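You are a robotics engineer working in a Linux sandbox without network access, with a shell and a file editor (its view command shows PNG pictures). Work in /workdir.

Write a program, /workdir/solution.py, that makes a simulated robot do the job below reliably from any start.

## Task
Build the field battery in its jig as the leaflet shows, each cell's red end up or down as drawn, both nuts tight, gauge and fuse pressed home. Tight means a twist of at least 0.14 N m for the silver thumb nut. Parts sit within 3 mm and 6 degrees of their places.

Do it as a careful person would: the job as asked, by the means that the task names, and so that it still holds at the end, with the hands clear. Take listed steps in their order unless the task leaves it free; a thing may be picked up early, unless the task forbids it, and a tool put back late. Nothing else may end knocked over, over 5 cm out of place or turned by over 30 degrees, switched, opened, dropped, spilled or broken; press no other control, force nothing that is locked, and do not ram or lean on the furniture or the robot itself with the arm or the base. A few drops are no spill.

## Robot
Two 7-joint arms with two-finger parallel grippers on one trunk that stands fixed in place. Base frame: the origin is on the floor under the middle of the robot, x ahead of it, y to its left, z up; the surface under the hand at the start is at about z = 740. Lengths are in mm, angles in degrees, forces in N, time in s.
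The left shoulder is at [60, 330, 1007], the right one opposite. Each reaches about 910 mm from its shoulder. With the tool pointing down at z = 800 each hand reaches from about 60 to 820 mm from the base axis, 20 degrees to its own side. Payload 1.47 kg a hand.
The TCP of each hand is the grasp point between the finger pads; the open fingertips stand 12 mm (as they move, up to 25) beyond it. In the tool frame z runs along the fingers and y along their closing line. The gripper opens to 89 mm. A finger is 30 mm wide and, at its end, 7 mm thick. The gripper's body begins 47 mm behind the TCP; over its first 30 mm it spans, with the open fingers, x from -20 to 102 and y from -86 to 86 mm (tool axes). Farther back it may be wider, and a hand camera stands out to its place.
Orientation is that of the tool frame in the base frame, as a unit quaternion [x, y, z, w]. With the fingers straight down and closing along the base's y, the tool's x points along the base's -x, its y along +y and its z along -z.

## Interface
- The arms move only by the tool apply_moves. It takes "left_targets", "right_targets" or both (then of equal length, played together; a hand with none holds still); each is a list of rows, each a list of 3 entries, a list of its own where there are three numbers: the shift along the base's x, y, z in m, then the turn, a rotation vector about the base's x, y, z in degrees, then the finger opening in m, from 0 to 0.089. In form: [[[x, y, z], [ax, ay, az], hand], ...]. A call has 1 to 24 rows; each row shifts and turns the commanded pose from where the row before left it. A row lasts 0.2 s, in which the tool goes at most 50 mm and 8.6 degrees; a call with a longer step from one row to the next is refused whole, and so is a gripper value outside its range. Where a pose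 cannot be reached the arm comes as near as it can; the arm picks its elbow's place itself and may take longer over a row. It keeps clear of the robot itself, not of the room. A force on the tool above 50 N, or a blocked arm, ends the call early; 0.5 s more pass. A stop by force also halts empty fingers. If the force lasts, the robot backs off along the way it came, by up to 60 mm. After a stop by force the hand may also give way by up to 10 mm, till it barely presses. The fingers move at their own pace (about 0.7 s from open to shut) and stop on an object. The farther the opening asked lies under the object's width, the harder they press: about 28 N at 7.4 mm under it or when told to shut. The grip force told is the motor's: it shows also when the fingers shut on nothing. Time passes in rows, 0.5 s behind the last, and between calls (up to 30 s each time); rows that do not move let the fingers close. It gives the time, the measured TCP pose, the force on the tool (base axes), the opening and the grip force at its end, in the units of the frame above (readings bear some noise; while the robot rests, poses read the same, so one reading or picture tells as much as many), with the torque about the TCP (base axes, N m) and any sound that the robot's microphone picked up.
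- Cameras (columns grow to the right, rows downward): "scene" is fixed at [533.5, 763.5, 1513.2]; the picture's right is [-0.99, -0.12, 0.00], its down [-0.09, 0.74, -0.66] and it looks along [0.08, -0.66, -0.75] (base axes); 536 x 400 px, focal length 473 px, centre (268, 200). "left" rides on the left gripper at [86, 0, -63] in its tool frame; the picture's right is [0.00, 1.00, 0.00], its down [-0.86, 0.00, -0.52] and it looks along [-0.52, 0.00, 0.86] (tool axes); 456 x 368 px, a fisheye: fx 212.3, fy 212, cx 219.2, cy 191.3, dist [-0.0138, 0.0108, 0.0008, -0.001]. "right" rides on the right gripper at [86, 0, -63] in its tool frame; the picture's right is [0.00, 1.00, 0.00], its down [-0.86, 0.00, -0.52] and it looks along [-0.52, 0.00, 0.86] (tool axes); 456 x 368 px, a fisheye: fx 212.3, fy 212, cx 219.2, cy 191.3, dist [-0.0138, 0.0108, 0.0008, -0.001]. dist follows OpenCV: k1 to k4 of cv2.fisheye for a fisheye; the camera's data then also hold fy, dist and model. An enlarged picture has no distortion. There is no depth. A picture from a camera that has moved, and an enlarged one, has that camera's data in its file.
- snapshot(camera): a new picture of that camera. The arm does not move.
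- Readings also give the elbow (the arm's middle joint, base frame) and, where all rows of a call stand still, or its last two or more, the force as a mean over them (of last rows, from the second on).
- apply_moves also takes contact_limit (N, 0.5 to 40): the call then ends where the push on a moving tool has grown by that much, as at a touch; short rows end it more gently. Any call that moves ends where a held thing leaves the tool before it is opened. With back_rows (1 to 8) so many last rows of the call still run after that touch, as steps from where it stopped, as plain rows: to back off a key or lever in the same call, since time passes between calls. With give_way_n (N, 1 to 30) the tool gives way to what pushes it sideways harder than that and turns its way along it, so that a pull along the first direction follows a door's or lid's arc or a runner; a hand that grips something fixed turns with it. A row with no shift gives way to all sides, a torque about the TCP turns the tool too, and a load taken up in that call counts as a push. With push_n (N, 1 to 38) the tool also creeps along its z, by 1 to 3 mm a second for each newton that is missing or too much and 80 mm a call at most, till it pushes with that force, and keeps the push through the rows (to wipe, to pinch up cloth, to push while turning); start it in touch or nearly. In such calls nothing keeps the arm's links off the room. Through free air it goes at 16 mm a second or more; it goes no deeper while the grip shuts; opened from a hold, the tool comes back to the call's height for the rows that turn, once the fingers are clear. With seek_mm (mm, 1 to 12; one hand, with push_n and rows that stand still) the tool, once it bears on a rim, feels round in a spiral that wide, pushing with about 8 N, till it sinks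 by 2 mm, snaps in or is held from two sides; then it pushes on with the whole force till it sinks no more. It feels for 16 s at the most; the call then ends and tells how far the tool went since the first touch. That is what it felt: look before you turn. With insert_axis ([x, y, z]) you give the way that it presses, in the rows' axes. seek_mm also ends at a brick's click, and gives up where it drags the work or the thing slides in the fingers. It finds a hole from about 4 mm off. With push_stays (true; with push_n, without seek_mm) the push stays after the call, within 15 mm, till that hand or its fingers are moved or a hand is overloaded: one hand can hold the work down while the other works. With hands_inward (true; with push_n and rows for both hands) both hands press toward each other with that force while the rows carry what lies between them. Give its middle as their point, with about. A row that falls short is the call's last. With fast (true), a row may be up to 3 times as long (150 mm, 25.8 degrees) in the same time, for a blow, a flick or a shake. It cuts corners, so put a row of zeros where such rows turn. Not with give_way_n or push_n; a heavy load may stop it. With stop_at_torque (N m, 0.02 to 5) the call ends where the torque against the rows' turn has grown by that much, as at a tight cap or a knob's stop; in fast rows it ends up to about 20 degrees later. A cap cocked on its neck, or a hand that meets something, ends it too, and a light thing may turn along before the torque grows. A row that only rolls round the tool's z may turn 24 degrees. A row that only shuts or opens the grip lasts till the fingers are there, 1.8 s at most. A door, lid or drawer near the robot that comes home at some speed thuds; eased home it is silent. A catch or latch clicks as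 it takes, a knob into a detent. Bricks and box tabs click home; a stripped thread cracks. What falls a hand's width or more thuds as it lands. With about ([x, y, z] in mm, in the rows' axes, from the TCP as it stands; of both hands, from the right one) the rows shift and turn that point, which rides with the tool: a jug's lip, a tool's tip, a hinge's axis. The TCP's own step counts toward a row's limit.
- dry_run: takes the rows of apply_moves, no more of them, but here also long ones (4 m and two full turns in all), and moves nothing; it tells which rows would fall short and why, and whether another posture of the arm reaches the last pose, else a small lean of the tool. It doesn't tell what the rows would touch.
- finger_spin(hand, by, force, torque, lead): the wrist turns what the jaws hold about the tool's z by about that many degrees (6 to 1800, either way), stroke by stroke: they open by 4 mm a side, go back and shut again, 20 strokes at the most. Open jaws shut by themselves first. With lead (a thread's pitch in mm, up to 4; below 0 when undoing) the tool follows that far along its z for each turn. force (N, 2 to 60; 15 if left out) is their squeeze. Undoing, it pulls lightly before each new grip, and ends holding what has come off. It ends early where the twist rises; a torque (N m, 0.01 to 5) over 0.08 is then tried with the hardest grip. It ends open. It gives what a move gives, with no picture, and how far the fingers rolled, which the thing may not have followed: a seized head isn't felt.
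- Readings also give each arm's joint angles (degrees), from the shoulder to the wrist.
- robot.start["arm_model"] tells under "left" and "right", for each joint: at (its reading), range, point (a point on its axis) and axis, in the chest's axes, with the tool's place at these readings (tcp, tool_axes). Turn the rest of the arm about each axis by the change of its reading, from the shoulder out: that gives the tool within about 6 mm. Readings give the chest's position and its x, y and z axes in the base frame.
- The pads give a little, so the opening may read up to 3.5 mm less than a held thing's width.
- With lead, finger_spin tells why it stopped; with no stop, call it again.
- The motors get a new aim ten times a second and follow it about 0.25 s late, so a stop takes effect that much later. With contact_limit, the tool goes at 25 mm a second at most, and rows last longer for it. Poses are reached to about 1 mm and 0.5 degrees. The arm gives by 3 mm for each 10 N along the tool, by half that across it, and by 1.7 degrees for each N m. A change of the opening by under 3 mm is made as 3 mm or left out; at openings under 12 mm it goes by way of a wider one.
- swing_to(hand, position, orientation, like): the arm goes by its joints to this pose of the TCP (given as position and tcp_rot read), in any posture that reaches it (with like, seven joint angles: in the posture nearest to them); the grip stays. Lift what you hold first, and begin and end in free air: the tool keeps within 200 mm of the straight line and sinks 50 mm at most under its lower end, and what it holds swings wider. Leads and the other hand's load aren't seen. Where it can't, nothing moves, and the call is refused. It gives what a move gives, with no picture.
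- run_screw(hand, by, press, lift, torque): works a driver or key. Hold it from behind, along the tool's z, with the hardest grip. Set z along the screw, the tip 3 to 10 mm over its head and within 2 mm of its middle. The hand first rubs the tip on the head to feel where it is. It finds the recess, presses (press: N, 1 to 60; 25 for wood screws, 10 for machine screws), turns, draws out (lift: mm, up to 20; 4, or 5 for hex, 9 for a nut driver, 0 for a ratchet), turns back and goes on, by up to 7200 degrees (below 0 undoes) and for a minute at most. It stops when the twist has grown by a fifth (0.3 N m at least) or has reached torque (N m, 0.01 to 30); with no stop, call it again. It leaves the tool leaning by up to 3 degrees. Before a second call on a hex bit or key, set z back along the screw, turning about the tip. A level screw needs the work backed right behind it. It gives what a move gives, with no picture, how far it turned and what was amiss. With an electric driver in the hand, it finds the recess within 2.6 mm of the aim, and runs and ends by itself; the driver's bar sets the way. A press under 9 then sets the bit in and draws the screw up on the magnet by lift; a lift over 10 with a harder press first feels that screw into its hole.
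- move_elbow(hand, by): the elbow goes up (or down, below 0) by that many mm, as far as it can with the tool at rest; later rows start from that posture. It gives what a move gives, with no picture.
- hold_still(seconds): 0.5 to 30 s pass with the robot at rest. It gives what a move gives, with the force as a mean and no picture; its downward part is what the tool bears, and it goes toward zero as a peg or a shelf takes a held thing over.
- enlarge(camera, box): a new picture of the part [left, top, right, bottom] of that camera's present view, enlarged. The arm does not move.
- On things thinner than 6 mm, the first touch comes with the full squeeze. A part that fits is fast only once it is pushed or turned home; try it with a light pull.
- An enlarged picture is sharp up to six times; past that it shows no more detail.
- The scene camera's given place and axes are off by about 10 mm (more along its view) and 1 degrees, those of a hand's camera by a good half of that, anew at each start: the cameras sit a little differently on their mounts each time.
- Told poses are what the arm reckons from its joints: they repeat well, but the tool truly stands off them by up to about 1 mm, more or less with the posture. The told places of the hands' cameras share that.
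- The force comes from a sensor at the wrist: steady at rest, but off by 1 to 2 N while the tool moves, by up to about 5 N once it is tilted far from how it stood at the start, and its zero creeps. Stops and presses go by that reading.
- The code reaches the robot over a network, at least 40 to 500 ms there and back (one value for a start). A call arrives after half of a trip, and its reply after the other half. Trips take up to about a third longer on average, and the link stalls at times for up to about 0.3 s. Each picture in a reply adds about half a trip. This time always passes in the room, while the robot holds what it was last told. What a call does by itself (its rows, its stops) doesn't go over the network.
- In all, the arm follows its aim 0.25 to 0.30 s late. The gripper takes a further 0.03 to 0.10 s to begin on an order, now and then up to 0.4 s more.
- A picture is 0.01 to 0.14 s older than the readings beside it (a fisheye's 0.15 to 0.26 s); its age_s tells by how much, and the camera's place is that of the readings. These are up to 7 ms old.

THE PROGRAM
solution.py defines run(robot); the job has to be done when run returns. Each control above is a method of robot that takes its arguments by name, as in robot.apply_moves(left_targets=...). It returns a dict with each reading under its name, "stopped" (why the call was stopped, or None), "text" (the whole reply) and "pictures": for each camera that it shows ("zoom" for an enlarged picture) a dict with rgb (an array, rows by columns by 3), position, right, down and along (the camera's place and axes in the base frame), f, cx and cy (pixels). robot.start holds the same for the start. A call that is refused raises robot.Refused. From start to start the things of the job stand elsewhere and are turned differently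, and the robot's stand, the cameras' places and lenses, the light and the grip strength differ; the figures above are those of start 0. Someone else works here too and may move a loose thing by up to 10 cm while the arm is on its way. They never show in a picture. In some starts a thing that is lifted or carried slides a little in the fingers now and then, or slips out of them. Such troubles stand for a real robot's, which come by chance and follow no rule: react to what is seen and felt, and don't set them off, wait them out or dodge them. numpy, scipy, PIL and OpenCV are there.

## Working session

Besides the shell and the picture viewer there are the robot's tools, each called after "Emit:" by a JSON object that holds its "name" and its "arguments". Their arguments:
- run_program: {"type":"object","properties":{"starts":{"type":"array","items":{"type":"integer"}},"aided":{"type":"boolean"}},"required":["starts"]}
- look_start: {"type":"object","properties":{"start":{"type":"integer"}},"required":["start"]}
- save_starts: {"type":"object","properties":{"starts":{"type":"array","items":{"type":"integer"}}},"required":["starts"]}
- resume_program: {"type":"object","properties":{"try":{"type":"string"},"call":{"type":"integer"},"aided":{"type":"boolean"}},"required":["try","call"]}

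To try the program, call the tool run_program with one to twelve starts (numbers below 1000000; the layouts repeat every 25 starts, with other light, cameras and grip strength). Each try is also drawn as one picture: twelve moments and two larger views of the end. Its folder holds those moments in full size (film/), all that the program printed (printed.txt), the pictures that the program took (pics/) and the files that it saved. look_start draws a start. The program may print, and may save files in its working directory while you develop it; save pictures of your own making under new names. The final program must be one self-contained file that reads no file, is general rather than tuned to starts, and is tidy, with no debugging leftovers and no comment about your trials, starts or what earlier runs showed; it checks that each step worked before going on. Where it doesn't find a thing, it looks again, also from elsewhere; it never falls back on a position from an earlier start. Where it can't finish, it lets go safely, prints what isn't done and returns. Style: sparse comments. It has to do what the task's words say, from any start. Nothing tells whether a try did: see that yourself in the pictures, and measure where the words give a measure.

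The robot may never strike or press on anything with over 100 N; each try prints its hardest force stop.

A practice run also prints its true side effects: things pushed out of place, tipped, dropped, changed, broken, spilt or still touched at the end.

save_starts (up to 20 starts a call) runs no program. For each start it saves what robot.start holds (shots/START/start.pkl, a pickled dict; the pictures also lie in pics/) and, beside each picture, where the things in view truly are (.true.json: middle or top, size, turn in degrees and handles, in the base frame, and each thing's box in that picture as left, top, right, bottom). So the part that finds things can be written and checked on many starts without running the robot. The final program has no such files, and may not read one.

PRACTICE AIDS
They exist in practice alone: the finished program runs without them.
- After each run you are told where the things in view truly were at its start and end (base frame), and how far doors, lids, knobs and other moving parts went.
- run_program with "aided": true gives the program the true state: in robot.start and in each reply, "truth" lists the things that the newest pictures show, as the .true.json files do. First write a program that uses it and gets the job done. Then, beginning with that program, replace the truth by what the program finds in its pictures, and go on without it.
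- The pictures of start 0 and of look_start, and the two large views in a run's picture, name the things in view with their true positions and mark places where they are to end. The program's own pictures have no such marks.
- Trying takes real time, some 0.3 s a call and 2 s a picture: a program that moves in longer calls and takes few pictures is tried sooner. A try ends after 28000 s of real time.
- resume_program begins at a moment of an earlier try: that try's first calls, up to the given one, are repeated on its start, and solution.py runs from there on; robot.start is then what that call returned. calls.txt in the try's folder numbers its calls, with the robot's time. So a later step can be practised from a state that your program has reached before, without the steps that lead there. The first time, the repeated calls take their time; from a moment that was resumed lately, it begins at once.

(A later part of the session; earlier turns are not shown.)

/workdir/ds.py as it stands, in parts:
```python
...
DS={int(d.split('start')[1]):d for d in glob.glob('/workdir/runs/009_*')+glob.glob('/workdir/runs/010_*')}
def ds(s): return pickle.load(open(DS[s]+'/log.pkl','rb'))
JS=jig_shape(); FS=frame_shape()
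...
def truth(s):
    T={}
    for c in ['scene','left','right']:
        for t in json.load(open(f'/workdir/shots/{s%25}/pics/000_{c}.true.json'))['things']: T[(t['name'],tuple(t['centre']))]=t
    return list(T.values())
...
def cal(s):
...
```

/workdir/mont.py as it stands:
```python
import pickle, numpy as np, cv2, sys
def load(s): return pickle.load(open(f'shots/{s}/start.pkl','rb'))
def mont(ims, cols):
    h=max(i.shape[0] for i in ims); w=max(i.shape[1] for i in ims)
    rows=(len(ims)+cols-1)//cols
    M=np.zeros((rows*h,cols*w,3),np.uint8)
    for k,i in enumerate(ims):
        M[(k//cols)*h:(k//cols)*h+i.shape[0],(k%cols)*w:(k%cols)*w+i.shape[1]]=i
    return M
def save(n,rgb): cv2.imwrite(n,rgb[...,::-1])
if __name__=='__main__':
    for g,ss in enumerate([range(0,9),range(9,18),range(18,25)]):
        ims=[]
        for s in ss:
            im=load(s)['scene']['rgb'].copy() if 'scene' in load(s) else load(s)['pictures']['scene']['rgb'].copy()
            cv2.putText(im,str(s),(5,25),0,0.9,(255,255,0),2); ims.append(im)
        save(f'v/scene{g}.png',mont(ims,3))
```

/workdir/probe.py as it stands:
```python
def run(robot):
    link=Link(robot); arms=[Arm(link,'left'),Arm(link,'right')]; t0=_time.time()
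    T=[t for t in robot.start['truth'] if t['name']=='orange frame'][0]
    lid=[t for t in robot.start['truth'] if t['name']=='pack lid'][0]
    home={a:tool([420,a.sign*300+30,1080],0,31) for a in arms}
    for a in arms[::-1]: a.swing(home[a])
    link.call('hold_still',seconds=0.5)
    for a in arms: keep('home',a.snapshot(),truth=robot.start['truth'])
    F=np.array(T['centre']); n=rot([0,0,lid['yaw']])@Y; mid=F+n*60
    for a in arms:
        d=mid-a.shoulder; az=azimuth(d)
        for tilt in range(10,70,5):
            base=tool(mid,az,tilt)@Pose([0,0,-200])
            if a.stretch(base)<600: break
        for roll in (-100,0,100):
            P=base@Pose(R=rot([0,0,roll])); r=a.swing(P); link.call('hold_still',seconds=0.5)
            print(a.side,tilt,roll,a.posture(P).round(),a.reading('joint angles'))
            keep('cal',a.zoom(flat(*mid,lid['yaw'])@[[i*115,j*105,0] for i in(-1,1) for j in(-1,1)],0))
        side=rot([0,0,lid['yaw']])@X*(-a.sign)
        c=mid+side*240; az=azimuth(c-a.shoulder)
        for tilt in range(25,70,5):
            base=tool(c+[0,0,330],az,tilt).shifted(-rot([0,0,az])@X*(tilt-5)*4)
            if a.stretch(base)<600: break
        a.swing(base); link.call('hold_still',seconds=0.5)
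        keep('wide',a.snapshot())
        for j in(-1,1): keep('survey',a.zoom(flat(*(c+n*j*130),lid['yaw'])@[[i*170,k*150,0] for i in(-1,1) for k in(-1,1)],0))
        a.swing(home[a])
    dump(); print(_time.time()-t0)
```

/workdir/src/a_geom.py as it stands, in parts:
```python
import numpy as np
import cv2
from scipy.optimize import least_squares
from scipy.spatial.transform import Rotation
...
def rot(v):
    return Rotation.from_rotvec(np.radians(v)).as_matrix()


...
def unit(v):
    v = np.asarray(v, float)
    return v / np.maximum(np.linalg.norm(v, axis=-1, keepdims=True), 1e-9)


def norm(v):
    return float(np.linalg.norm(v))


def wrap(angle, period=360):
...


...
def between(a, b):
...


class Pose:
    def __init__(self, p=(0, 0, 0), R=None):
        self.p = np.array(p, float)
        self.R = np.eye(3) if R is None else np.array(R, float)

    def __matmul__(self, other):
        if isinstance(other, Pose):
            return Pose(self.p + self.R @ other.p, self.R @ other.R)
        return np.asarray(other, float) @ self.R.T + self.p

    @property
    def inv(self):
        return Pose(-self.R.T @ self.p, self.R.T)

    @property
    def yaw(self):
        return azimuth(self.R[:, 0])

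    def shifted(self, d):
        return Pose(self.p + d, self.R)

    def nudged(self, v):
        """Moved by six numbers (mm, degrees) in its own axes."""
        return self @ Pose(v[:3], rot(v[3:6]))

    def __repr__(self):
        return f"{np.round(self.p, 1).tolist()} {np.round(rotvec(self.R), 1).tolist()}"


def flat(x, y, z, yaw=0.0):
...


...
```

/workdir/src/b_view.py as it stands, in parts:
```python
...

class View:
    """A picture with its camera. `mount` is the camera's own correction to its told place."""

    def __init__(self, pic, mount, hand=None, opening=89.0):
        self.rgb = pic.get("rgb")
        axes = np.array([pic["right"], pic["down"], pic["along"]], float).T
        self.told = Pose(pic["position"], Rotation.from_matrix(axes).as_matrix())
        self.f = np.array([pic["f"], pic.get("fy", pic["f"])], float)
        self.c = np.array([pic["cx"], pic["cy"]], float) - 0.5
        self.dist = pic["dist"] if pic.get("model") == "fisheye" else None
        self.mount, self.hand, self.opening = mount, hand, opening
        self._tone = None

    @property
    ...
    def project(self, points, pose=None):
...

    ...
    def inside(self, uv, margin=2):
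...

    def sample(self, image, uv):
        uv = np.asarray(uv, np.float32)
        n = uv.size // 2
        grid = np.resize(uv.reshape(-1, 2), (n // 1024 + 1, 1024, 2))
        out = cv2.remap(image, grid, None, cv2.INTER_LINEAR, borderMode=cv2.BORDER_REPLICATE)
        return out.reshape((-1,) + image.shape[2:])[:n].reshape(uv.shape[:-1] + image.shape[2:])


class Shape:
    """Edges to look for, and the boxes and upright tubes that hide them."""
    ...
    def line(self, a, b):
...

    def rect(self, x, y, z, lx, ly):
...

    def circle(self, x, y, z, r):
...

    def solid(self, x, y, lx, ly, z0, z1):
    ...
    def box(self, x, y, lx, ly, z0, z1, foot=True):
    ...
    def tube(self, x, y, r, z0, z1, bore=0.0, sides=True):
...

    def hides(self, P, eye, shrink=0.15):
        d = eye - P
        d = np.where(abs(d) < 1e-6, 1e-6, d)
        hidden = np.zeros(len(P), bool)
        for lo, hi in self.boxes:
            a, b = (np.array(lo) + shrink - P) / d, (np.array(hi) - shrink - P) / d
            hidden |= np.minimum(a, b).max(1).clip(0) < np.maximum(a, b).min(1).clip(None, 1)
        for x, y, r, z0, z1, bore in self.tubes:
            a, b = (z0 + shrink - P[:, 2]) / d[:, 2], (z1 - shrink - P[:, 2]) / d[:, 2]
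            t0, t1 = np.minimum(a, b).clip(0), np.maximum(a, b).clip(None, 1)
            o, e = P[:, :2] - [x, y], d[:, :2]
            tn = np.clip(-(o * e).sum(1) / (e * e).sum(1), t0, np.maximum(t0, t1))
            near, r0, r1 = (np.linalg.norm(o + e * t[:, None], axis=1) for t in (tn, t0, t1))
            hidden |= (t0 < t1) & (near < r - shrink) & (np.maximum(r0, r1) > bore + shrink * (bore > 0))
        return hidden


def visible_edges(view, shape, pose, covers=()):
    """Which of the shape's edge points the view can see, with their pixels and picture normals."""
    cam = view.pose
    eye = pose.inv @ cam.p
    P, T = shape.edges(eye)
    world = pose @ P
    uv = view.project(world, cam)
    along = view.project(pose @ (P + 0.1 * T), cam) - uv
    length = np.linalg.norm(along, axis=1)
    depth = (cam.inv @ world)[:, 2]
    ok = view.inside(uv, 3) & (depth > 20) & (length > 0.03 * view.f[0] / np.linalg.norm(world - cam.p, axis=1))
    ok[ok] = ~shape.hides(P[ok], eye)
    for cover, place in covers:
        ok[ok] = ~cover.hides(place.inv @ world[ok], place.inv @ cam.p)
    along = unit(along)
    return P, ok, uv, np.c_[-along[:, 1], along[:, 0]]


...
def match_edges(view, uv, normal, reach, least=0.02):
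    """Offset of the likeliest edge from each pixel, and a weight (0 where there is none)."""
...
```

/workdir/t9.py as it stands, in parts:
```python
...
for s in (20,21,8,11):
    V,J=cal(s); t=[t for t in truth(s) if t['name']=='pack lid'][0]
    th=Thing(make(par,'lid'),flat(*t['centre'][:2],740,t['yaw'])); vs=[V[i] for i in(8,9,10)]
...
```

View /workdir/v/z.png

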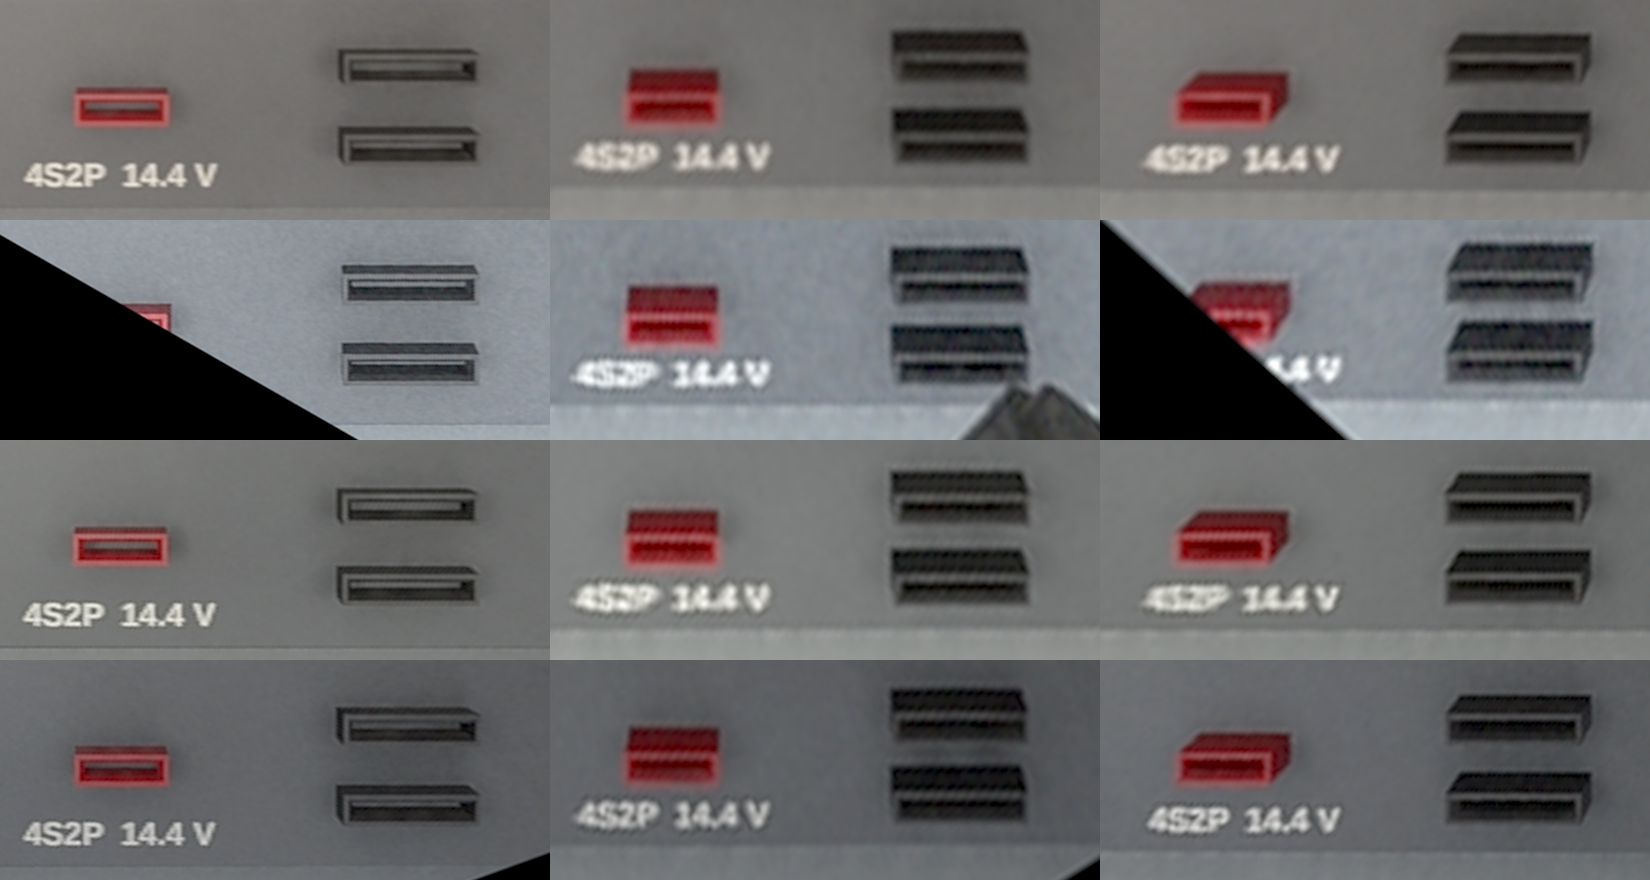

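View /workdir/v/y.png

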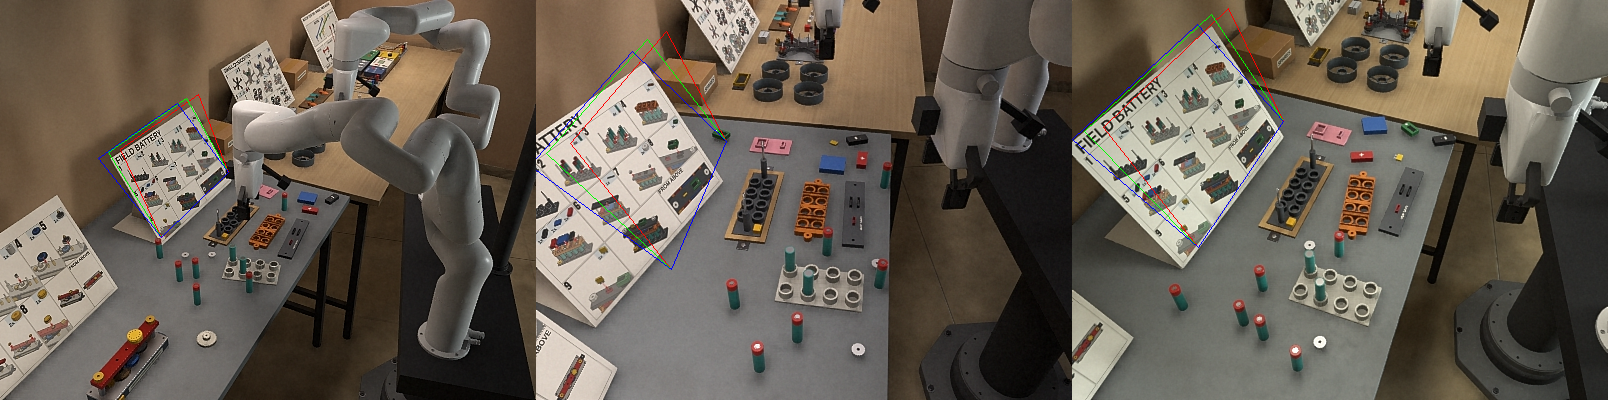

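```bash
cd /workdir
cat > src/c_parts.py <<'EOF'

# ---------------------------------------------------------------- the parts

TABLE = 740.0
STUD = 86.0
CUPS = [(36.0 * i, 31.0 * j) for i in (-1.5, -0.5, 0.5, 1.5) for j in (0.5, -0.5)]
UPRIGHT, OVERTURNED = np.eye(3), rot([180, 0, 0])
ON_SIDE, ON_END = rot([90, 0, 0]), rot([0, 90, 0])


class Kind:
    """A part in its own axes: z up and from 0, as it sits in the battery (a cell with its red end up)."""

    def __init__(self, name, shape, size, colour=None, turns=2, marks=(), rests=(UPRIGHT,)):
        self.name, self.shape, self.size, self.colour = name, shape, np.array(size, float), colour
        self.turns, self.marks, self.rests = turns, marks, rests
        self.middle = Z * size[2] / 2
        self.cloud = shape.cloud()

    def resting(self, rest, x, y, yaw, level=TABLE):
        R = rot([0, 0, yaw]) @ rest
        return Pose(np.array([x, y, level + abs(R[2]) @ self.size / 2]) - R @ self.middle, R)

    def likenesses(self):
        return [flat(0, 0, 0, 360 * i / self.turns) for i in range(self.turns)]


def jig_kind():
    s = Shape().rect(0, 0, 7.1, 199, 61).rect(0, 0, 7.1, 226, 84).solid(0, 0, 226, 84, 0, 7)
    for x, y in CUPS:
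        s.circle(x, y, 21, 13.1).circle(x, y, 21, 9.35).circle(x, y, 8.3, 6.25).tube(x, y, 13.1, 8, 21, 9.35, False)
    for x in (-STUD, STUD):
        s.tube(x, 0, 6.85, 8, 59).circle(x, 0, 59, 6.85).tube(x, 0, 2.45, 59, 108).circle(x, 0, 108, 2.0)
    return Kind("jig", s, (226, 84, 21), marks=[((-86, -20, 16), "yellow")])


def cell_kind():
    s = Shape(1.5).tube(0, 0, 9, 0, 64).circle(0, 0, 64, 8.9).circle(0, 0, 0, 8.9)
    marks = [((0, 0, z), "teal") for z in (15, 25, 35)] + [((x, y, 62), "red") for x in (-5, 5) for y in (-5, 5)]
    return Kind("cell", s, (18, 18, 65), "cell", 24, marks, (UPRIGHT, OVERTURNED, ON_END))


def frame_kind():
    s = Shape().solid(0, 0, 158, 58, 0, 6)
    for x, y in CUPS:
        s.circle(x, y, 13.2, 13.3).circle(x, y, 13.2, 9.45)
    for x in (-STUD, STUD):
        s.circle(x, 0, 13.2, 2.7).circle(x, 0, 13.2, 8.4).tube(x, 0, 8.4, 0, 13.2, 2.7, False)
    for x, size in ((-54, 28), (54, 28), (0, 64)):
        s.rect(x, 0, 18, size, 58).rect(x, 0, 18, size - 4, 54)
        for j in (-1, 1):
            s.solid(x, j * 28, size, 2, 0, 18).solid(x + j * (size / 2 - 1), 0, 2, 58, 0, 18)
    return Kind("frame", s, (160, 58, 18), "orange")


def block_kind(colour, length):
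    marks = [((0, 0, 14), "bright")] if length < 30 else []
    return Kind(colour + " block", Shape(1.5).box(0, 0, length, 52, 0, 14), (length, 52, 14), colour, 2, marks)


def lid_kind():
    s = Shape().box(0, 0, 196, 44, 0, 9.1).box(-36, 0, 18.2, 6.1, 9.1, 17.1)
    for j in (-1, 1):
        s.circle(j * STUD, 0, 9.1, 2.9).box(22, 8 * j, 27.4, 6.1, 9.1, 17.8)
    return Kind("lid", s, (196, 44, 9.1), "black", 1, [((x, y, 15), "red") for x in (-42, -36, -30) for y in (-2, 2)])


def nut_kind():
    s = Shape(1.0).tube(0, 0, 10.7, 0, 12, 2.35)
    for z in (0, 12):
        s.circle(0, 0, z, 10.7).circle(0, 0, z, 2.35)
    return Kind("nut", s, (21.4, 21.4, 12), "bright", 24)


def gauge_kind():
    s = Shape(1.0).box(0, 0, 40, 26, 6.5, 18.5).rect(-5, 0, 18.7, 25, 12.4).circle(14.2, 0, 19.4, 3.1)
    s.solid(0, 8, 22, 2, 0, 6.5).solid(0, -8, 22, 2, 0, 6.5)
    return Kind("gauge", s, (40, 26, 18.5), "green", 1, [((14.2, 0, 19.4), "bright")])


def fuse_kind():
    s = Shape(1.0).box(0, 0, 19, 6, 7, 20)
    for x in (-4.7, 4.7):
        s.solid(x, 0, 5.5, 0.8, 0, 7).line([x - 2.75, 0, 0], [x + 2.75, 0, 0])
        s.line([x - 2.75, 0, 0], [x - 2.75, 0, 7]).line([x + 2.75, 0, 0], [x + 2.75, 0, 7])
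    marks = [((x, 0, z), "yellow") for x in (-6, 6) for z in (10, 17)]
    return Kind("fuse", s, (19, 6, 20), "yellow", 2, marks, (ON_SIDE,))


JIG, CELL, FRAME, LID, NUT = jig_kind(), cell_kind(), frame_kind(), lid_kind(), nut_kind()
RED, BLUE, BLACK = block_kind("red", 23), block_kind("blue", 59), block_kind("black", 23)
GAUGE, FUSE = gauge_kind(), fuse_kind()
LEAFLET = Kind("leaflet", Shape(8.0).box(0, 1, 420, 2, 0, 297), (420, 2, 297))
COUNTS = {FRAME: 1, LID: 1, CELL: 8, BLUE: 1, RED: 1, BLACK: 1, GAUGE: 1, FUSE: 1, NUT: 2}


class Thing:
    def __init__(self, kind, pose):
        self.kind, self.pose = kind, pose

    @property
    def middle(self):
        return self.pose @ self.kind.middle

    @property
    def extent(self):
        return abs(self.pose.R) @ self.kind.size

    @property
    def cloud(self):
        return self.pose @ self.kind.cloud
EOF
python - <<'EOF'
s=open('/workdir/src/b_view.py').read()
s=s.replace('''    def hides(self''','''    def cloud(self):
        """Points spread over the solid parts."""
        def span(a, b):
            return np.linspace(a, b, int((b - a) / max(5.0, 1.5 * self.step)) + 2)

        parts = [np.stack(np.meshgrid(*map(span, lo, hi)), -1).reshape(-1, 3) for lo, hi in self.boxes]
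        for x, y, r, z0, z1, _ in self.tubes:
            a, z = np.meshgrid(np.arange(16) * np.pi / 8, span(z0, z1))
            parts.append(np.stack([x + r * np.cos(a), y + r * np.sin(a), z], -1).reshape(-1, 3))
        return np.concatenate(parts)

    def hides(self''')
s=s.replace('''def visible_edges(view, shape, pose, covers=()):
    """Which of the shape's edge points the view can see, with their pixels and picture normals."""
    cam = view.pose
''','''def visible_edges(view, thing, covers=()):
    """The thing's edge points that the view can see, with their pixels and picture normals."""
    cam, shape, pose = view.pose, thing.kind.shape, thing.pose
''')
s=s.replace('''    for cover, place in covers:
        ok[ok] = ~cover.hides(place.inv @ world[ok], place.inv @ cam.p)
    along = unit(along)
    return P, ok, uv, np.c_[-along[:, 1], along[:, 0]]
''','''    ok[ok] = view.unhidden(world[ok], [c for c in covers if c is not thing])
    along = unit(along[ok])
    return P[ok], uv[ok], np.c_[-along[:, 1], along[:, 0]]
''')
s=s.replace('''    def sample(self, image, uv):''','''    def unhidden(self, points, covers=()):
        eye, free = self.pose.p, np.ones(len(points), bool)
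        for cover in [*covers, *self.fingers]:
            if free.any():
                back = cover.pose.inv
                free[free] = ~cover.kind.shape.hides(back @ points[free], back @ eye)
        return free

    def sample(self, image, uv):''')
s=s.replace('''    def __init__(self, pic, mount, hand=None, opening=89.0):''','''    def __init__(self, pic, mount, fingers=()):''')
s=s.replace('''        self.mount, self.hand, self.opening = mount, hand, opening
        self._tone = None
''','''        self.mount, self.fingers = mount, fingers
        self.grey = np.full(3, 110.0)
''')
s=s.replace('''    @property
    def tone(self):
        if self._tone is None:
            self._tone = cv2.GaussianBlur(np.log(self.rgb.astype(np.float32) + 25), (0, 0), 0.7)
        return self._tone
''','''    @cached_property
    def tone(self):
        return cv2.GaussianBlur(np.log(self.rgb.astype(np.float32) + 25), (0, 0), 0.7)

    @cached_property
    def colours(self):
        """How well each pixel fits each colour (0 to 1), judged against the table's grey."""
        rgb = cv2.GaussianBlur(self.rgb.astype(np.float32), (0, 0), 0.8) / self.grey.astype(np.float32)
        hue, sat, val = cv2.split(cv2.cvtColor(rgb, cv2.COLOR_RGB2HSV))

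        def above(x, a, b):
            return np.clip((x - a) / (b - a), 0, 1).astype(np.float32)

        maps = {name: above(abs(wrap(hue - h)), spread + 4, spread - 2) * above(sat, s - 0.06, s + 0.06) * above(val, 0.12, 0.22)
                for name, (h, spread, s) in HUES.items()}
        maps["cell"] = np.maximum(maps["red"], maps["teal"])
        maps["black"] = above(val, 0.95, 0.55) * above(sat * val, 0.22, 0.12)
        maps["bright"] = above(val, 1.0, 1.5) * above(sat, 0.35, 0.2)
        return maps
''')
s=s.replace('''class View:''','''HUES = {"red": (0, 11, 0.5), "orange": (21, 8, 0.55), "yellow": (49, 9, 0.5), "green": (130, 24, 0.22),
        "teal": (175, 16, 0.3), "blue": (220, 16, 0.3)}


class View:''')
open('/workdir/src/b_view.py','w').write(s)
s=open('/workdir/src/a_geom.py').read()
s=s.replace("import numpy as np\nimport cv2\n","from functools import cached_property\n\nimport cv2\nimport numpy as np\n")
open('/workdir/src/a_geom.py','w').write(s)
EOF
cat > src/e_find.py <<'EOF'

# ---------------------------------------------------------------- finding things

ON_TABLE = (20, 20, 0, 0, 0, 20)
BENCH = ((-490, 350), (-310, 240))


def settle(views, thing, slack=ON_TABLE, reaches=(6, 4, 3, 2, 2), covers=(), axes=UPRIGHT, mount=None):
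    """Fit the thing's pose (and a camera's mount) to the edges in the views.

    `slack` is how far it may be off along and about `axes`, in mm and degrees.
    """
    start, pivot = thing.pose, Pose(thing.middle, axes)
    scale = np.r_[slack, [] if mount is None else [10, 10, 10, 0.7, 0.7, 0.7]]
    x = np.r_[np.zeros(6), [] if mount is None else mount / scale[6:]]
    free = np.flatnonzero(scale)

    def place(x):
        thing.pose = pivot.nudged(x[:6] * scale[:6]) @ pivot.inv @ start
        if mount is not None:
            mount[:] = x[6:] * scale[6:]

    for reach in reaches:
        matches, weights = [], []
        for view in views:
            P, uv, normal = visible_edges(view, thing, covers)
            if len(P):
                offset, weight = match_edges(view, uv, normal, reach)
                matches.append((view, P, uv + normal * offset[:, None], normal))
                weights.append(weight)
        if not matches:
            break

        def misfit(x):
            place(x)
            return np.concatenate([((v.project(thing.pose @ P) - uv) * n).sum(1) for v, P, uv, n in matches])

        e, step = misfit(x), np.zeros(len(free))
        J = np.array([(misfit(x + 1e-3 * np.eye(len(x))[i]) - e) / 1e-3 for i in free]).T
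        for _ in range(6):
            w = 0.3 * np.concatenate(weights) / (1 + ((e + J @ step) / (0.3 * reach)) ** 2)
            step = -np.linalg.solve(J.T @ (J * w[:, None]) + np.eye(len(free)), J.T @ (w * e) + x[free])
        x[free] += step
        place(x)
    return thing


def agreement(views, thing, covers=(), within=1.0):
    """The share of the thing's visible edges that the pictures show."""
    hits = [[0.0] * 5]
    for view in views:
        P, uv, normal = visible_edges(view, thing, covers)
        if len(P):
            offset, weight = match_edges(view, uv, normal, 3)
            hits.append((abs(offset) < within) * np.clip(2.5 * weight, 0, 1))
    return float(np.mean(np.concatenate(hits)))


def markings(views, thing, covers=()):
    """How well the thing's coloured marks show where they should."""
    shown = []
    for view in views:
        for point, colour in thing.kind.marks:
            p = thing.pose @ [point]
            uv = view.project(p)
            if view.inside(uv)[0] and view.unhidden(p, [c for c in covers if c is not thing])[0]:
                shown.append(view.sample(view.colours[colour], uv)[0])
    return float(np.mean(shown)) if shown else 0.5


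def grid(x, y, z, cell):
    return np.stack(np.meshgrid(np.arange(*x, cell), np.arange(*y, cell), [z], indexing="ij"), -1)[:, :, 0]


def outline(lx, ly, yaw, cell, rounded=False):
    """A small map of the distance outside a rectangle or circle, and of the side that each point is on."""
    s = np.arange(-(n := int(np.hypot(lx, ly) / 2 / cell + 20 / cell)), n + 1) * cell
    p = np.stack(np.meshgrid(s, s, indexing="ij"), -1) @ rot([0, 0, yaw])[:2, :2]
    if rounded:
        return np.linalg.norm(p, axis=-1) - lx / 2, p[..., 1] > 0
    return np.maximum(abs(p[..., 0]) - lx / 2, abs(p[..., 1]) - ly / 2), p[..., 1] > 0


def mean_over(image, mask):
    return cv2.filter2D(image, -1, mask.astype(np.float32) / mask.sum(), borderType=cv2.BORDER_CONSTANT)


def spot_jig(view, near=(600, 0), half=650, cell=3.0):
    """The wooden ring round a dark middle, with a score."""
    places = grid((near[0] - half, near[0] + half), (near[1] - half, near[1] + half), TABLE + 7, cell)
    uv = view.project(places)
    rgb = view.sample(view.rgb, uv).astype(np.float32) * view.inside(uv)[..., None]
    warm = np.log((rgb[..., 0] + 15) / (rgb[..., 2] + 15)).clip(-0.3, 0.8)
    found = []
    for yaw in range(-180, 0, 3):
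        d, side = outline(212, 72, yaw, cell)
        ring = np.minimum(mean_over(warm, (abs(d) < 4) & side), mean_over(warm, (abs(d) < 4) & ~side))
        score = ring - np.maximum(mean_over(warm, d < -9), mean_over(warm, abs(d - 14) < 4))
        k = np.unravel_index(score.argmax(), score.shape)
        found.append((float(score[k]), flat(*places[k][:2], TABLE, yaw)))
    return max(found, key=lambda f: f[0])


def take_grey(view, jig):
    """Set the view's white balance from the bare table in it."""
    uv = view.project(jig @ grid((-480, 310), (-280, 120), 0, 5.0)).reshape(-1, 2)
    rgb = view.sample(view.rgb, uv[view.inside(uv)]).astype(float) + 1
    plain = (rgb.max(1) < 1.45 * rgb.min(1)) & (rgb.min(1) > 35)
    if plain.sum() > 20:
        view.grey = np.median(rgb[plain], axis=0)
    return view


def spot_leaflet(views, jig):
    """The pale sheet that leans behind the jig."""
    x, y = np.meshgrid(np.arange(-260, 261, 10), np.arange(70, 280, 5))
    places = np.stack([x, y, 0 * x], -1).reshape(-1, 1, 3)
    along = np.linspace(-200, 200, 14)
    inner = [[a, 0, 6] for a in along] + [[a, 0, h] for a in (-204, 204) for h in (20, 50, 80)]
    outer = [[a, -8, 0] for a in along] + [[a, 0, h] for a in (-222, 222) for h in (20, 50, 80)]
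    found = []
    for yaw in range(-40, 41, 2):
        R, score = rot([0, 0, yaw]) @ rot([-30, 0, 0]), 0
        for view in views:
            a, b = (view.project(jig @ (places + np.array(p) @ R.T)) for p in (inner, outer))
            step = view.sample(view.colours["bright"], a) - view.sample(view.colours["bright"], b)
            score = score + (step * view.inside(a) * view.inside(b)).mean(1)
        found.append((score.max(), jig @ Pose(places[score.argmax(), 0], R)))
    return Thing(LEAFLET, max(found, key=lambda f: f[0])[1])


def colour_plan(views, colour, places, heights, covers):
    """How much of the colour the views show over each place, at these heights."""
    total, count = 0, 1e-6
    for view in views:
        for h in heights:
            p = places + Z * h
            uv = view.project(p)
            seen = view.inside(uv) & ((view.pose.inv @ p)[..., 2] > 20)
            seen[seen] = view.unhidden(p[seen], covers)
            total, count = total + seen * view.sample(view.colours[colour], uv), count + seen
    return (total / count).astype(np.float32)


def candidates(views, kind, rest, region, covers, most, cell=2.0):
    """Poses in which the kind's colour fills its outline."""
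    frame, xs, ys = region
    places = frame @ grid(xs, ys, 0, cell)
    lx, ly, lz = abs(rest) @ kind.size
    rounded = kind.turns > 2 and abs(rest[2, 2]) > 0.5
    heights = np.linspace(14, lz - 4, 5) if lz > 40 else [lz * (0.6 if kind is CELL else 0.9)]
    plan = colour_plan(views, kind.colour, places, heights, covers)
    yaws = [0] if rounded else np.arange(0, 180, 3 if lx > 100 else 7.5)
    scores = []
    for yaw in yaws:
        d, _ = outline(lx, ly, yaw, cell, rounded)
        scores.append(mean_over(plan, d < -1) - 0.8 * mean_over(plan, abs(d - 5) < 2.5))
    score, turn = np.max(scores, 0), np.argmax(scores, 0)
    found = []
    while len(found) < most and score.max() > 0.1:
        k = np.unravel_index(score.argmax(), score.shape)
        found.append((float(score[k]), places[k][:2], frame.yaw + yaws[turn[k]]))
        score[np.linalg.norm(places - places[k], axis=-1) < 0.7 * min(lx, ly) + 3] = 0
    return found


def seeing(views, point, most=3):
    """The views that show this point best."""
    def sharpness(view):
        return view.f[0] / norm(view.pose.p - point)

    good = [v for v in views if v.inside(v.project(point), 12) and (v.pose.inv @ point)[2] > 20]
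    return sorted(good, key=sharpness, reverse=True)[:most]


def find(views, kind, region, covers, most=1, taken=()):
    """Up to `most` things of this kind, the surest first."""
    found = []
    for rest in kind.rests:
        for score, (x, y), yaw in candidates(views, kind, rest, region, covers, 2 * most + 3):
            shown = seeing(views, np.array([x, y, TABLE + 15]))
            if not shown:
                continue
            halves = (0, 90, 180, 270) if kind is FUSE else (0, 180) if kind.turns == 1 or rest is ON_END else (0,)
            for turn in halves:
                thing = Thing(kind, kind.resting(rest, x, y, yaw + turn))
                settle(shown, thing, (20, 20, 2, 0, 0, 20), (8, 5, 3, 2), covers)
                fit, marks = agreement(shown, thing, covers, 1.3), markings(shown, thing, covers)
                found.append((fit + 0.5 * score + 0.5 * marks, fit, thing, score, marks))
    things = []
    for sure, fit, thing, score, marks in sorted(found, key=lambda f: -f[0]):
        if len(things) < most and not any(overlap(thing, other) for other in [*things, *taken]):
            thing.dbg = (round(sure, 2), round(fit, 2), round(score, 2), round(marks, 2))
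            things.append(thing)
    return things


def overlap(a, b):
    """Whether the middle of either lies over the other."""
    def over(a, b):
        p = b.pose.inv @ np.r_[a.middle[:2], b.middle[2]] - b.kind.middle
        return np.all(abs(p) < b.kind.size / 2 + 4)

    return over(a, b) or over(b, a)
EOF
cat > dev.py <<'EOF'
import glob,pickle,sys,os,json,time
for f in sorted(glob.glob('/workdir/src/*.py')): exec(compile(open(f).read(),f,'exec'))
from mont import mont,save,load
np.set_printoptions(precision=2,suppress=True,linewidth=200)
def rundir(n,s=''): return glob.glob(f'/workdir/runs/{n:03d}*{s}')[0] if s=='' else f'/workdir/runs/{n:03d}_start{s}'
def getlog(n,s=''): return pickle.load(open(rundir(n,s)+'/log.pkl','rb'))
def draw(view,things,scale=2,covers=(),gamma=1,label=None):
    im=cv2.resize((255*(view.rgb/255.)**gamma).astype(np.uint8),None,fx=scale,fy=scale,interpolation=cv2.INTER_CUBIC)
    for t in things:
        P,uv,n=visible_edges(view,t,covers)
        for u in uv: cv2.circle(im,tuple(np.round(((u+.5)*scale-.5)*8).astype(int)),5,(0,255,255),-1,cv2.LINE_AA,3)
    if label: cv2.putText(im,label,(3,14),0,.5,(255,255,0),1)
    return im
def ortho(view,pose,xr,yr,res=0.25):
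    xs=np.arange(xr[0],xr[1],res); ys=np.arange(yr[1],yr[0],-res)
    G=np.stack(np.meshgrid(xs,ys),-1); G=np.concatenate([G,0*G[...,:1]],-1)
    return cv2.remap(view.rgb,view.project(pose@G).astype(np.float32),None,cv2.INTER_CUBIC)
EOF
sed -i 's/^JS=jig_shape.*$//' ds.py
cat > t10.py <<'EOF'
from ds import *
NAMES={'lithium cell':CELL,'orange frame':FRAME,'red contact block':RED,'blue contact block':BLUE,'black contact block':BLACK,'pack lid':LID,'silver thumb nut':NUT,'pack fuse':FUSE}
for s in map(int,sys.argv[1:]):
    V,J=cal(s); T=truth(s); t0=time.time()
    for v in V: take_grey(v,J)
    lf=spot_leaflet([V[i] for i in(0,1,5,11)],J); jig=Thing(JIG,J); q=J.inv@lf.pose
    out=f'{s} leaflet {q.p[:2]} {q.yaw:.0f} '
    views=[V[i] for i in(3,5,6,7,9,11,12,13)]; taken=[jig]; worst={}
    for k,n in COUNTS.items():
        th=find(views,k,(J,*BENCH),[lf,jig],n+1,taken); taken+=th[:n]
        tt=[t for t in T if NAMES[t['name']] is k]
        for i,t in enumerate(th):
            e=min([np.r_[t.middle-u['centre'],abs(between(t.pose.R[:,2],Z)-u['tilt'])] for u in tt],key=norm) if tt else np.zeros(4)
            if i<n and norm(e)>4: out+=f'\n   BAD {k.name} {(J.inv@t.middle).round()} {e.round()} {t.dbg}'
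        out+=f' |{k.name[:5]} {th[n-1].dbg[:2] if len(th)>=n else "MISSING"}'+(f'>{th[n].dbg[:2]}' if len(th)>n else '')
    print(out.replace(', ',','),round(time.time()-t0),flush=True)
EOF
(python t10.py 1 2 4 6 7 8 11 > v/a.txt &  python t10.py 12 15 17 19 20 21 22 23 > v/b.txt; wait); cat v/a.txt v/b.txt
```

```text
1 leaflet [ 50. 140.] -0  |frame (1.43,0.87)>(0.72,0.34)
   BAD lid [  33. -200.    5.] [ 2.  1. -4.  0.] (1.16,0.71,0.39,0.51) |lid (1.16,0.71)>(0.57,0.37)
   BAD cell [-371.  -98.   31.] [ 5. -9. -1.  0.] (1.16,0.62,0.57,0.5)
   BAD cell [ 260. -257.   11.] [ 197. -325.  -21.   90.] (1.05,0.6,0.4,0.51)
   BAD cell [-177.  -91.   37.] [57. 76.  5.  0.] (0.98,0.79,0.24,0.14)
   BAD cell [-326.  -55.   31.] [ 11. 124.  -7.   0.] (0.95,0.74,0.42,0.0) |cell (0.95,0.74)>(0.92,0.63) |blue  (1.7,0.99)>(0.88,0.57)
   BAD red block [ 220. -266.    9.] [-18.  19.   2.   0.] (0.82,0.59,0.46,0.0) |red b (0.82,0.59)>(0.44,0.31) |black (1.23,0.96)>(0.92,0.59) |gauge (1.28,0.74)>(0.75,0.23) |fuse (1.73,0.89) |nut (1.54,0.86)>(1.2,0.68) 25
2 leaflet [  0. 135.] 2  |frame (1.38,0.81)>(0.73,0.37)
   BAD lid [  10. -218.    3.] [-5. -9. -6.  0.] (1.24,0.78,0.42,0.49) |lid (1.24,0.78)>(0.47,0.29)
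   BAD cell [-250.  100.   33.] [-6.  3.  1.  0.] (1.49,0.79,0.6,0.79)
   BAD cell [ 147. -185.   31.] [-1. -5. -1.  0.] (1.39,0.83,0.49,0.63)
   BAD cell [-208. -276.   31.] [-8. -2. -1.  0.] (1.35,0.84,0.52,0.51)
   BAD cell [-308.   15.   33.] [-7.  0.  1.  0.] (1.17,0.65,0.51,0.53)
   BAD cell [-222.   20.   32.] [-6.  4. -0.  0.] (1.08,0.68,0.36,0.44)
   BAD cell [-205.  -18.   32.] [-7.  3. -0.  0.] (1.01,0.74,0.23,0.3)
   BAD cell [-235. -154.   30.] [-7.  8. -8.  0.] (0.89,0.71,0.21,0.14)
   BAD cell [-251.  115.   29.] [ 9.  0. -3.  0.] (0.87,0.62,0.25,0.26) |cell (0.87,0.62)>(0.87,0.68) |blue  (1.69,0.99)>(0.63,0.29) |red b (1.44,0.74)
   BAD black block [ 199. -243.    8.] [ 2. -6.  1.  0.] (1.53,0.88,0.64,0.66) |black (1.53,0.88)>(0.89,0.54) |gauge (1.57,0.88)>(1.04,0.61) |fuse (1.69,0.98) |nut (1.46,0.84)>(1.15,0.63) 24
4 leaflet [ 10. 140.] -4  |frame (1.47,0.88)>(0.75,0.36)
   BAD lid [   6. -215.   -4.] [ -1.  -6. -13.   0.] (0.94,0.61,0.4,0.26) |lid (0.94,0.61)>(0.49,0.26)
   BAD cell [-231. -145.   34.] [ 0.  2. -4.  0.] (1.07,0.89,0.22,0.14)
   BAD cell [-191.  -95.   32.] [ 0.  0. -6.  0.] (0.95,0.85,0.19,0.0)
   BAD cell [-322.  -46.   32.] [117.  69.  -6.   0.] (0.87,0.5,0.38,0.35) |cell (0.87,0.5)>(0.78,0.51) |blue  (1.7,0.99)>(0.72,0.38) |red b (1.67,0.87) |black (1.23,0.95)>(0.9,0.55) |gauge (0.9,0.35)>(0.74,0.48) |fuse (1.49,0.99) |nut (1.52,0.85)>(1.17,0.64) 26
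6 leaflet [ 10. 135.] -0  |frame (1.37,0.8)>(0.77,0.41) |lid (1.38,0.83)>(0.59,0.36)
   BAD cell [-262. -157.   32.] [-1.  1. -6.  0.] (1.14,0.8,0.25,0.42)
   BAD cell [ 201. -214.    8.] [ -56. -429.  -24.   90.] (1.1,0.64,0.66,0.26)
   BAD cell [-253. -101.   33.] [ 52. -20.  -5.   0.] (0.95,0.76,0.2,0.18) |cell (0.95,0.76)>(0.89,0.71) |blue  (1.64,0.96)>(0.57,0.25)
   BAD red block [ 177. -202.    7.] [12. 19. -0.  0.] (0.74,0.51,0.4,0.04) |red b (0.74,0.51)>(0.6,0.45)
   BAD black block [225. 212.   7.] [325. -12.  -0.   0.] (1.05,0.69,0.73,0.0) |black (1.05,0.69)>(0.82,0.5) |gauge (1.65,0.87)>(0.66,0.46) |fuse (1.48,0.71) |nut (1.4,0.7)>(1.15,0.59) 26
7 leaflet [ 20. 135.] -0  |frame (1.5,0.89)>(0.76,0.36)
   BAD lid [  12. -176.    8.] [30. -1. -1.  0.] (0.62,0.45,0.33,0.0) |lid (0.62,0.45)>(0.51,0.35)
   BAD cell [ 151. -123.    9.] [-113. -267.  -23.   90.] (1.07,0.53,0.66,0.42)
   BAD cell [-307.  -49.   32.] [-4. -1.  0.  0.] (0.97,0.48,0.55,0.44)
   BAD cell [-187.  -96.   31.] [ 1.  0. -7.  0.] (0.84,0.64,0.21,0.19) |cell (0.84,0.64)>(0.78,0.66) |blue  (1.63,0.95)>(0.6,0.3)
   BAD red block [ 157. -101.    7.] [15. -6.  0.  0.] (0.56,0.43,0.27,0.0) |red b (0.56,0.43)
   BAD black block [-227. -301.    5.] [-19. 422.  -2.   0.] (0.79,0.48,0.63,0.0) |black (0.79,0.48)>(0.78,0.5) |gauge (1.56,0.87)>(0.58,0.31) |fuse (1.65,0.83) |nut (1.42,0.71)>(1.17,0.64) 28
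8 leaflet [ 30. 135.] 2  |frame (1.4,0.84)>(0.78,0.4) |lid (1.52,0.9)>(0.73,0.55)
   BAD cell [-161. -256.   30.] [-2.  3. -2.  0.] (1.61,0.95,0.52,0.81)
   BAD cell [ 150. -203.    7.] [-118. -268.  -25.   90.] (1.18,0.61,0.65,0.5)
   BAD cell [-231. -150.   33.] [-2.  2. -5.  0.] (0.99,0.83,0.19,0.14) |cell (0.96,0.71)>(0.95,0.56) |blue  (1.68,0.98)>(0.71,0.36)
   BAD red block [ 174. -210.    5.] [ -8. -19.  -2.   0.] (0.71,0.52,0.38,0.0) |red b (0.71,0.52)
   BAD black block [-481. -285.    7.] [124. 713.  -0.   0.] (1.07,0.73,0.67,0.0) |black (1.07,0.73)>(1.02,0.69) |gauge (1.61,0.93)>(1.01,0.54) |fuse (1.0,0.68) |nut (1.49,0.84)>(1.15,0.64) 26
11 leaflet [-150.  150.] -14  |frame (1.46,0.87)>(0.75,0.36)
   BAD lid [   9. -211.    4.] [ 1. -6. -5.  0.] (1.18,0.67,0.4,0.62) |lid (1.18,0.67)>(0.68,0.29)
   BAD cell [-362.  -89.   32.] [ -4. -11.  -0.   0.] (1.06,0.57,0.55,0.43)
   BAD cell [ 183. -217.    9.] [ 40. -89. -23.  90.] (1.05,0.56,0.44,0.54)
   BAD cell [-308. -141.   33.] [-3. -5.  1.  0.] (1.01,0.7,0.28,0.34) |cell (0.93,0.74)>(0.93,0.77) |blue  (1.68,0.97)>(0.64,0.33)
   BAD red block [ 203. -204.    8.] [ 13. -19.   1.   0.] (0.6,0.46,0.27,0.0) |red b (0.6,0.46)>(0.59,0.45)
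   BAD black block [-467. -241.    7.] [126. 727.  -0.   0.] (0.85,0.54,0.62,0.0) |black (0.85,0.54)>(0.7,0.43) |gauge (1.69,0.92)>(0.52,0.47)
   BAD fuse [ 258. -143.    5.] [ 4. -2.  2.  0.] (1.54,0.78,0.68,0.84) |fuse (1.54,0.78)
   BAD nut [-457. -193.    6.] [ 76. 120.  -0.   0.] (1.21,0.69,0.55,0.5) |nut (1.21,0.69)>(1.19,0.67) 27
12 leaflet [ -0. 135.] -2  |frame (1.5,0.88)>(0.79,0.39)
   BAD lid [  17. -228.   -6.] [  1.   6. -15.   0.] (1.07,0.71,0.37,0.34) |lid (1.07,0.71)>(0.63,0.34)
   BAD cell [-372. -193.   32.] [ 3. -4. -0.  0.] (1.26,0.6,0.55,0.77)
   BAD cell [-318. -108.   32.] [ 2. -4.  0.  0.] (1.22,0.73,0.46,0.52)
   BAD cell [ 177. -207.    7.] [-147.   -5.  -25.   90.] (1.19,0.6,0.69,0.48)
   BAD cell [-233. -130.   34.] [-39. -82.   2.   0.] (0.93,0.73,0.22,0.17) |cell (0.93,0.73)>(0.88,0.65) |blue  (1.62,0.9)>(0.69,0.33)
   BAD red block [ 200. -207.    8.] [ -0. -19.   1.   0.] (0.75,0.61,0.27,0.0) |red b (0.75,0.61) |black (1.32,0.92)>(0.88,0.54) |gauge (1.65,0.91)>(1.04,0.51) |fuse (1.77,0.96) |nut (1.5,0.83)>(1.17,0.59) 25
15 leaflet [  0. 135.] -2 
   BAD frame [   1. -127.    5.] [-2. -1. -4.  0.] (1.32,0.75,0.65,0.5) |frame (1.32,0.75)>(0.68,0.33)
   BAD lid [   9. -228.    3.] [-4. -1. -6.  0.] (1.46,0.92,0.43,0.65) |lid (1.46,0.92)>(0.51,0.32)
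   BAD cell [-141. -258.   29.] [-3. -1. -3.  0.] (1.58,0.89,0.54,0.84)
   BAD cell [-332.  131.   34.] [-5. -2.  2.  0.] (1.27,0.67,0.54,0.65)
   BAD cell [ 237. -254.    8.] [ -82. -371.  -24.   90.] (1.13,0.53,0.71,0.48)
   BAD cell [-210. -145.   30.] [-3. -0. -8.  0.] (1.02,0.66,0.29,0.43)
   BAD cell [-56. 167.  32.] [ 224. -141.    0.    0.] (0.97,0.82,0.16,0.14)
   BAD cell [ 262. -273.    9.] [-106. -390.  -23.   90.] (0.87,0.5,0.32,0.41) |cell (0.87,0.5)>(0.8,0.47) |blue  (1.69,0.99)>(0.74,0.42) |red b MISSING
   BAD black block [-222.  211.    7.] [405. 323.  -0.   0.] (0.93,0.61,0.66,0.0) |black (0.93,0.61)>(0.91,0.61) |gauge (1.57,0.85)>(0.87,0.42) |fuse (1.65,0.89) |nut (1.36,0.73)>(1.2,0.69) 25
17 leaflet [ -0. 135.] -0  |frame (1.38,0.79)>(0.72,0.34) |lid (1.4,0.93)>(0.51,0.31)
   BAD cell [-280. -200.   30.] [-3.  3. -2.  0.] (1.37,0.88,0.43,0.55)
   BAD cell [206.  91.  10.] [ 311. -138.  -22.   90.] (1.23,0.65,0.68,0.48)
   BAD cell [231.  77.   6.] [ 292. -159.  -26.   90.] (1.05,0.64,0.32,0.51)
   BAD cell [223. 116.   7.] [ 332. -160.  -25.   90.] (1.04,0.62,0.32,0.51) |cell (1.04,0.62)>(1.01,0.75) |blue  (1.7,0.99)>(0.57,0.25) |red b MISSING
   BAD black block [ 292. -299.    7.] [-255. -104.    0.    0.] (0.94,0.59,0.69,0.0) |black (0.94,0.59)>(0.94,0.59) |gauge (1.69,0.96)>(0.92,0.43) |fuse (1.68,0.89) |nut (1.53,0.82)>(1.17,0.64) 26
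19 leaflet [ 10. 135.] -2  |frame (1.43,0.86)>(0.74,0.38)
   BAD lid [  20. -210.    8.] [ 1. -8. -1.  0.] (1.31,0.78,0.39,0.67) |lid (1.31,0.78)>(0.73,0.52)
   BAD cell [-360.  -92.   31.] [ 80. 117.  -7.   0.] (1.23,0.89,0.51,0.18)
   BAD cell [ 193. -234.    6.] [-179. -296.  -26.   90.] (1.22,0.61,0.7,0.53)
   BAD cell [-232. -152.   32.] [ 14. -57.  -0.   0.] (0.91,0.76,0.17,0.14)
   BAD cell [-180. -105.   32.] [28. 39. -0.  0.] (0.86,0.79,0.14,0.0)
   BAD cell [ 222. -231.    7.] [-183. -324.  -25.   90.] (0.8,0.37,0.34,0.51) |cell (0.8,0.37)>(0.8,0.62) |blue  (1.68,0.98)>(0.71,0.34) |red b MISSING
   BAD black block [-473. -229.    7.] [-185.  843.   -0.    0.] (0.99,0.72,0.54,0.0) |black (0.99,0.72)>(0.97,0.66) |gauge (1.73,0.96)>(0.51,0.4) |fuse (1.2,0.65) |nut (1.31,0.72)>(1.23,0.69) 27
20 leaflet [ 10. 130.] -0  |frame (1.45,0.86)>(0.74,0.35)
   BAD lid [  11. -210.    5.] [ 1.  0. -4.  0.] (1.36,0.76,0.43,0.77) |lid (1.36,0.76)>(0.5,0.29)
   BAD cell [-352.  -94.   32.] [-5. -7. -0.  0.] (1.05,0.57,0.53,0.44)
   BAD cell [ 173. -206.   11.] [-92.  -9. -21.  90.] (1.04,0.61,0.39,0.49) |cell (0.97,0.76)>(0.85,0.43) |blue  (1.68,0.98)>(0.85,0.53)
   BAD red block [ 183. -185.    8.] [ 12. -16.   1.   0.] (0.91,0.71,0.39,0.0) |red b (0.91,0.71)>(0.49,0.37) |black (1.31,0.97)>(0.87,0.53) |gauge (1.59,0.91)>(0.96,0.48)
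   BAD fuse [242.  48.   3.] [ 2. -0. -4.  1.] (1.54,0.77,0.59,0.94) |fuse (1.54,0.77) |nut (1.53,0.83)>(1.11,0.49) 26
21 leaflet [  0. 130.] 2  |frame (1.37,0.82)>(0.79,0.42)
   BAD lid [-442. -245.    4.] [ 69. 446.  -5.   0.] (0.83,0.55,0.56,0.0) |lid (0.83,0.55)>(0.77,0.56)
   BAD cell [-277.  156.   36.] [-13.  -3.   4.   0.] (1.27,0.68,0.57,0.62)
   BAD cell [-410.  -96.    9.] [ -0.   9. -23.  90.] (1.22,0.76,0.49,0.43)
   BAD cell [-301. -220.   27.] [-9.  7. -5.  0.] (1.16,0.78,0.43,0.34)
   BAD cell [-292. -203.   34.] [ 5. -6.  2.  0.] (1.13,0.69,0.36,0.52)
   BAD cell [-231. -152.   31.] [ 41. -77.  -1.   0.] (1.05,0.82,0.26,0.2) |cell (1.05,0.82)>(1.01,0.56) |blue  (1.68,0.99)>(0.58,0.26) |red b (1.77,0.99)>(0.57,0.45) |black (1.34,0.95)>(0.97,0.65) |gauge (1.44,0.72)>(0.83,0.52) |fuse (1.79,0.94) |nut (1.48,0.85)>(1.22,0.73) 26
22 leaflet [ 10. 135.] -0  |frame (1.5,0.88)>(0.8,0.44)
   BAD lid [ -18. -293.    3.] [-58.  83.  -6.   0.] (0.53,0.34,0.39,0.0) |lid (0.53,0.34)>(0.52,0.34)
   BAD cell [ 199. -220.    7.] [-171. -315.  -25.   90.] (1.16,0.68,0.44,0.51)
   BAD cell [-217.  -53.   33.] [84. 54.  1.  0.] (0.94,0.75,0.22,0.18) |cell (0.94,0.75)>(0.83,0.65) |blue  (1.68,0.99)>(0.69,0.37)
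   BAD red block [ 177. -210.    8.] [10. 17.  1.  0.] (0.7,0.58,0.23,0.0) |red b (0.7,0.58)
   BAD black block [ 222. -263.    9.] [  4. -13.   2.   0.] (0.86,0.59,0.53,0.0) |black (0.86,0.59)>(0.84,0.46) |gauge (1.79,0.94)>(1.01,0.38) |fuse (1.23,0.91) |nut (1.48,0.79)>(1.11,0.57) 26
23 leaflet [-90. 115.] 8  |frame (1.47,0.86)>(0.78,0.38)
   BAD lid [  41. -230.    1.] [ 0. -0. -8.  0.] (1.22,0.74,0.41,0.55) |lid (1.22,0.74)>(0.53,0.33)
   BAD cell [ 206. -245.   10.] [-104. -318.    1.    0.] (1.23,0.64,0.69,0.5)
   BAD cell [-318.  -53.   32.] [-4. -2.  0.  0.] (0.98,0.59,0.49,0.31)
   BAD cell [ 204. -226.    9.] [ -85. -320.    0.    0.] (0.87,0.44,0.33,0.52) |cell (0.87,0.44)>(0.86,0.65) |blue  (1.62,0.9)>(0.72,0.37) |red b MISSING |black (1.24,0.89)>(0.97,0.55) |gauge (1.65,0.89)>(0.92,0.32) |fuse (1.73,0.9) |nut (1.45,0.81)>(1.14,0.59) 23
```

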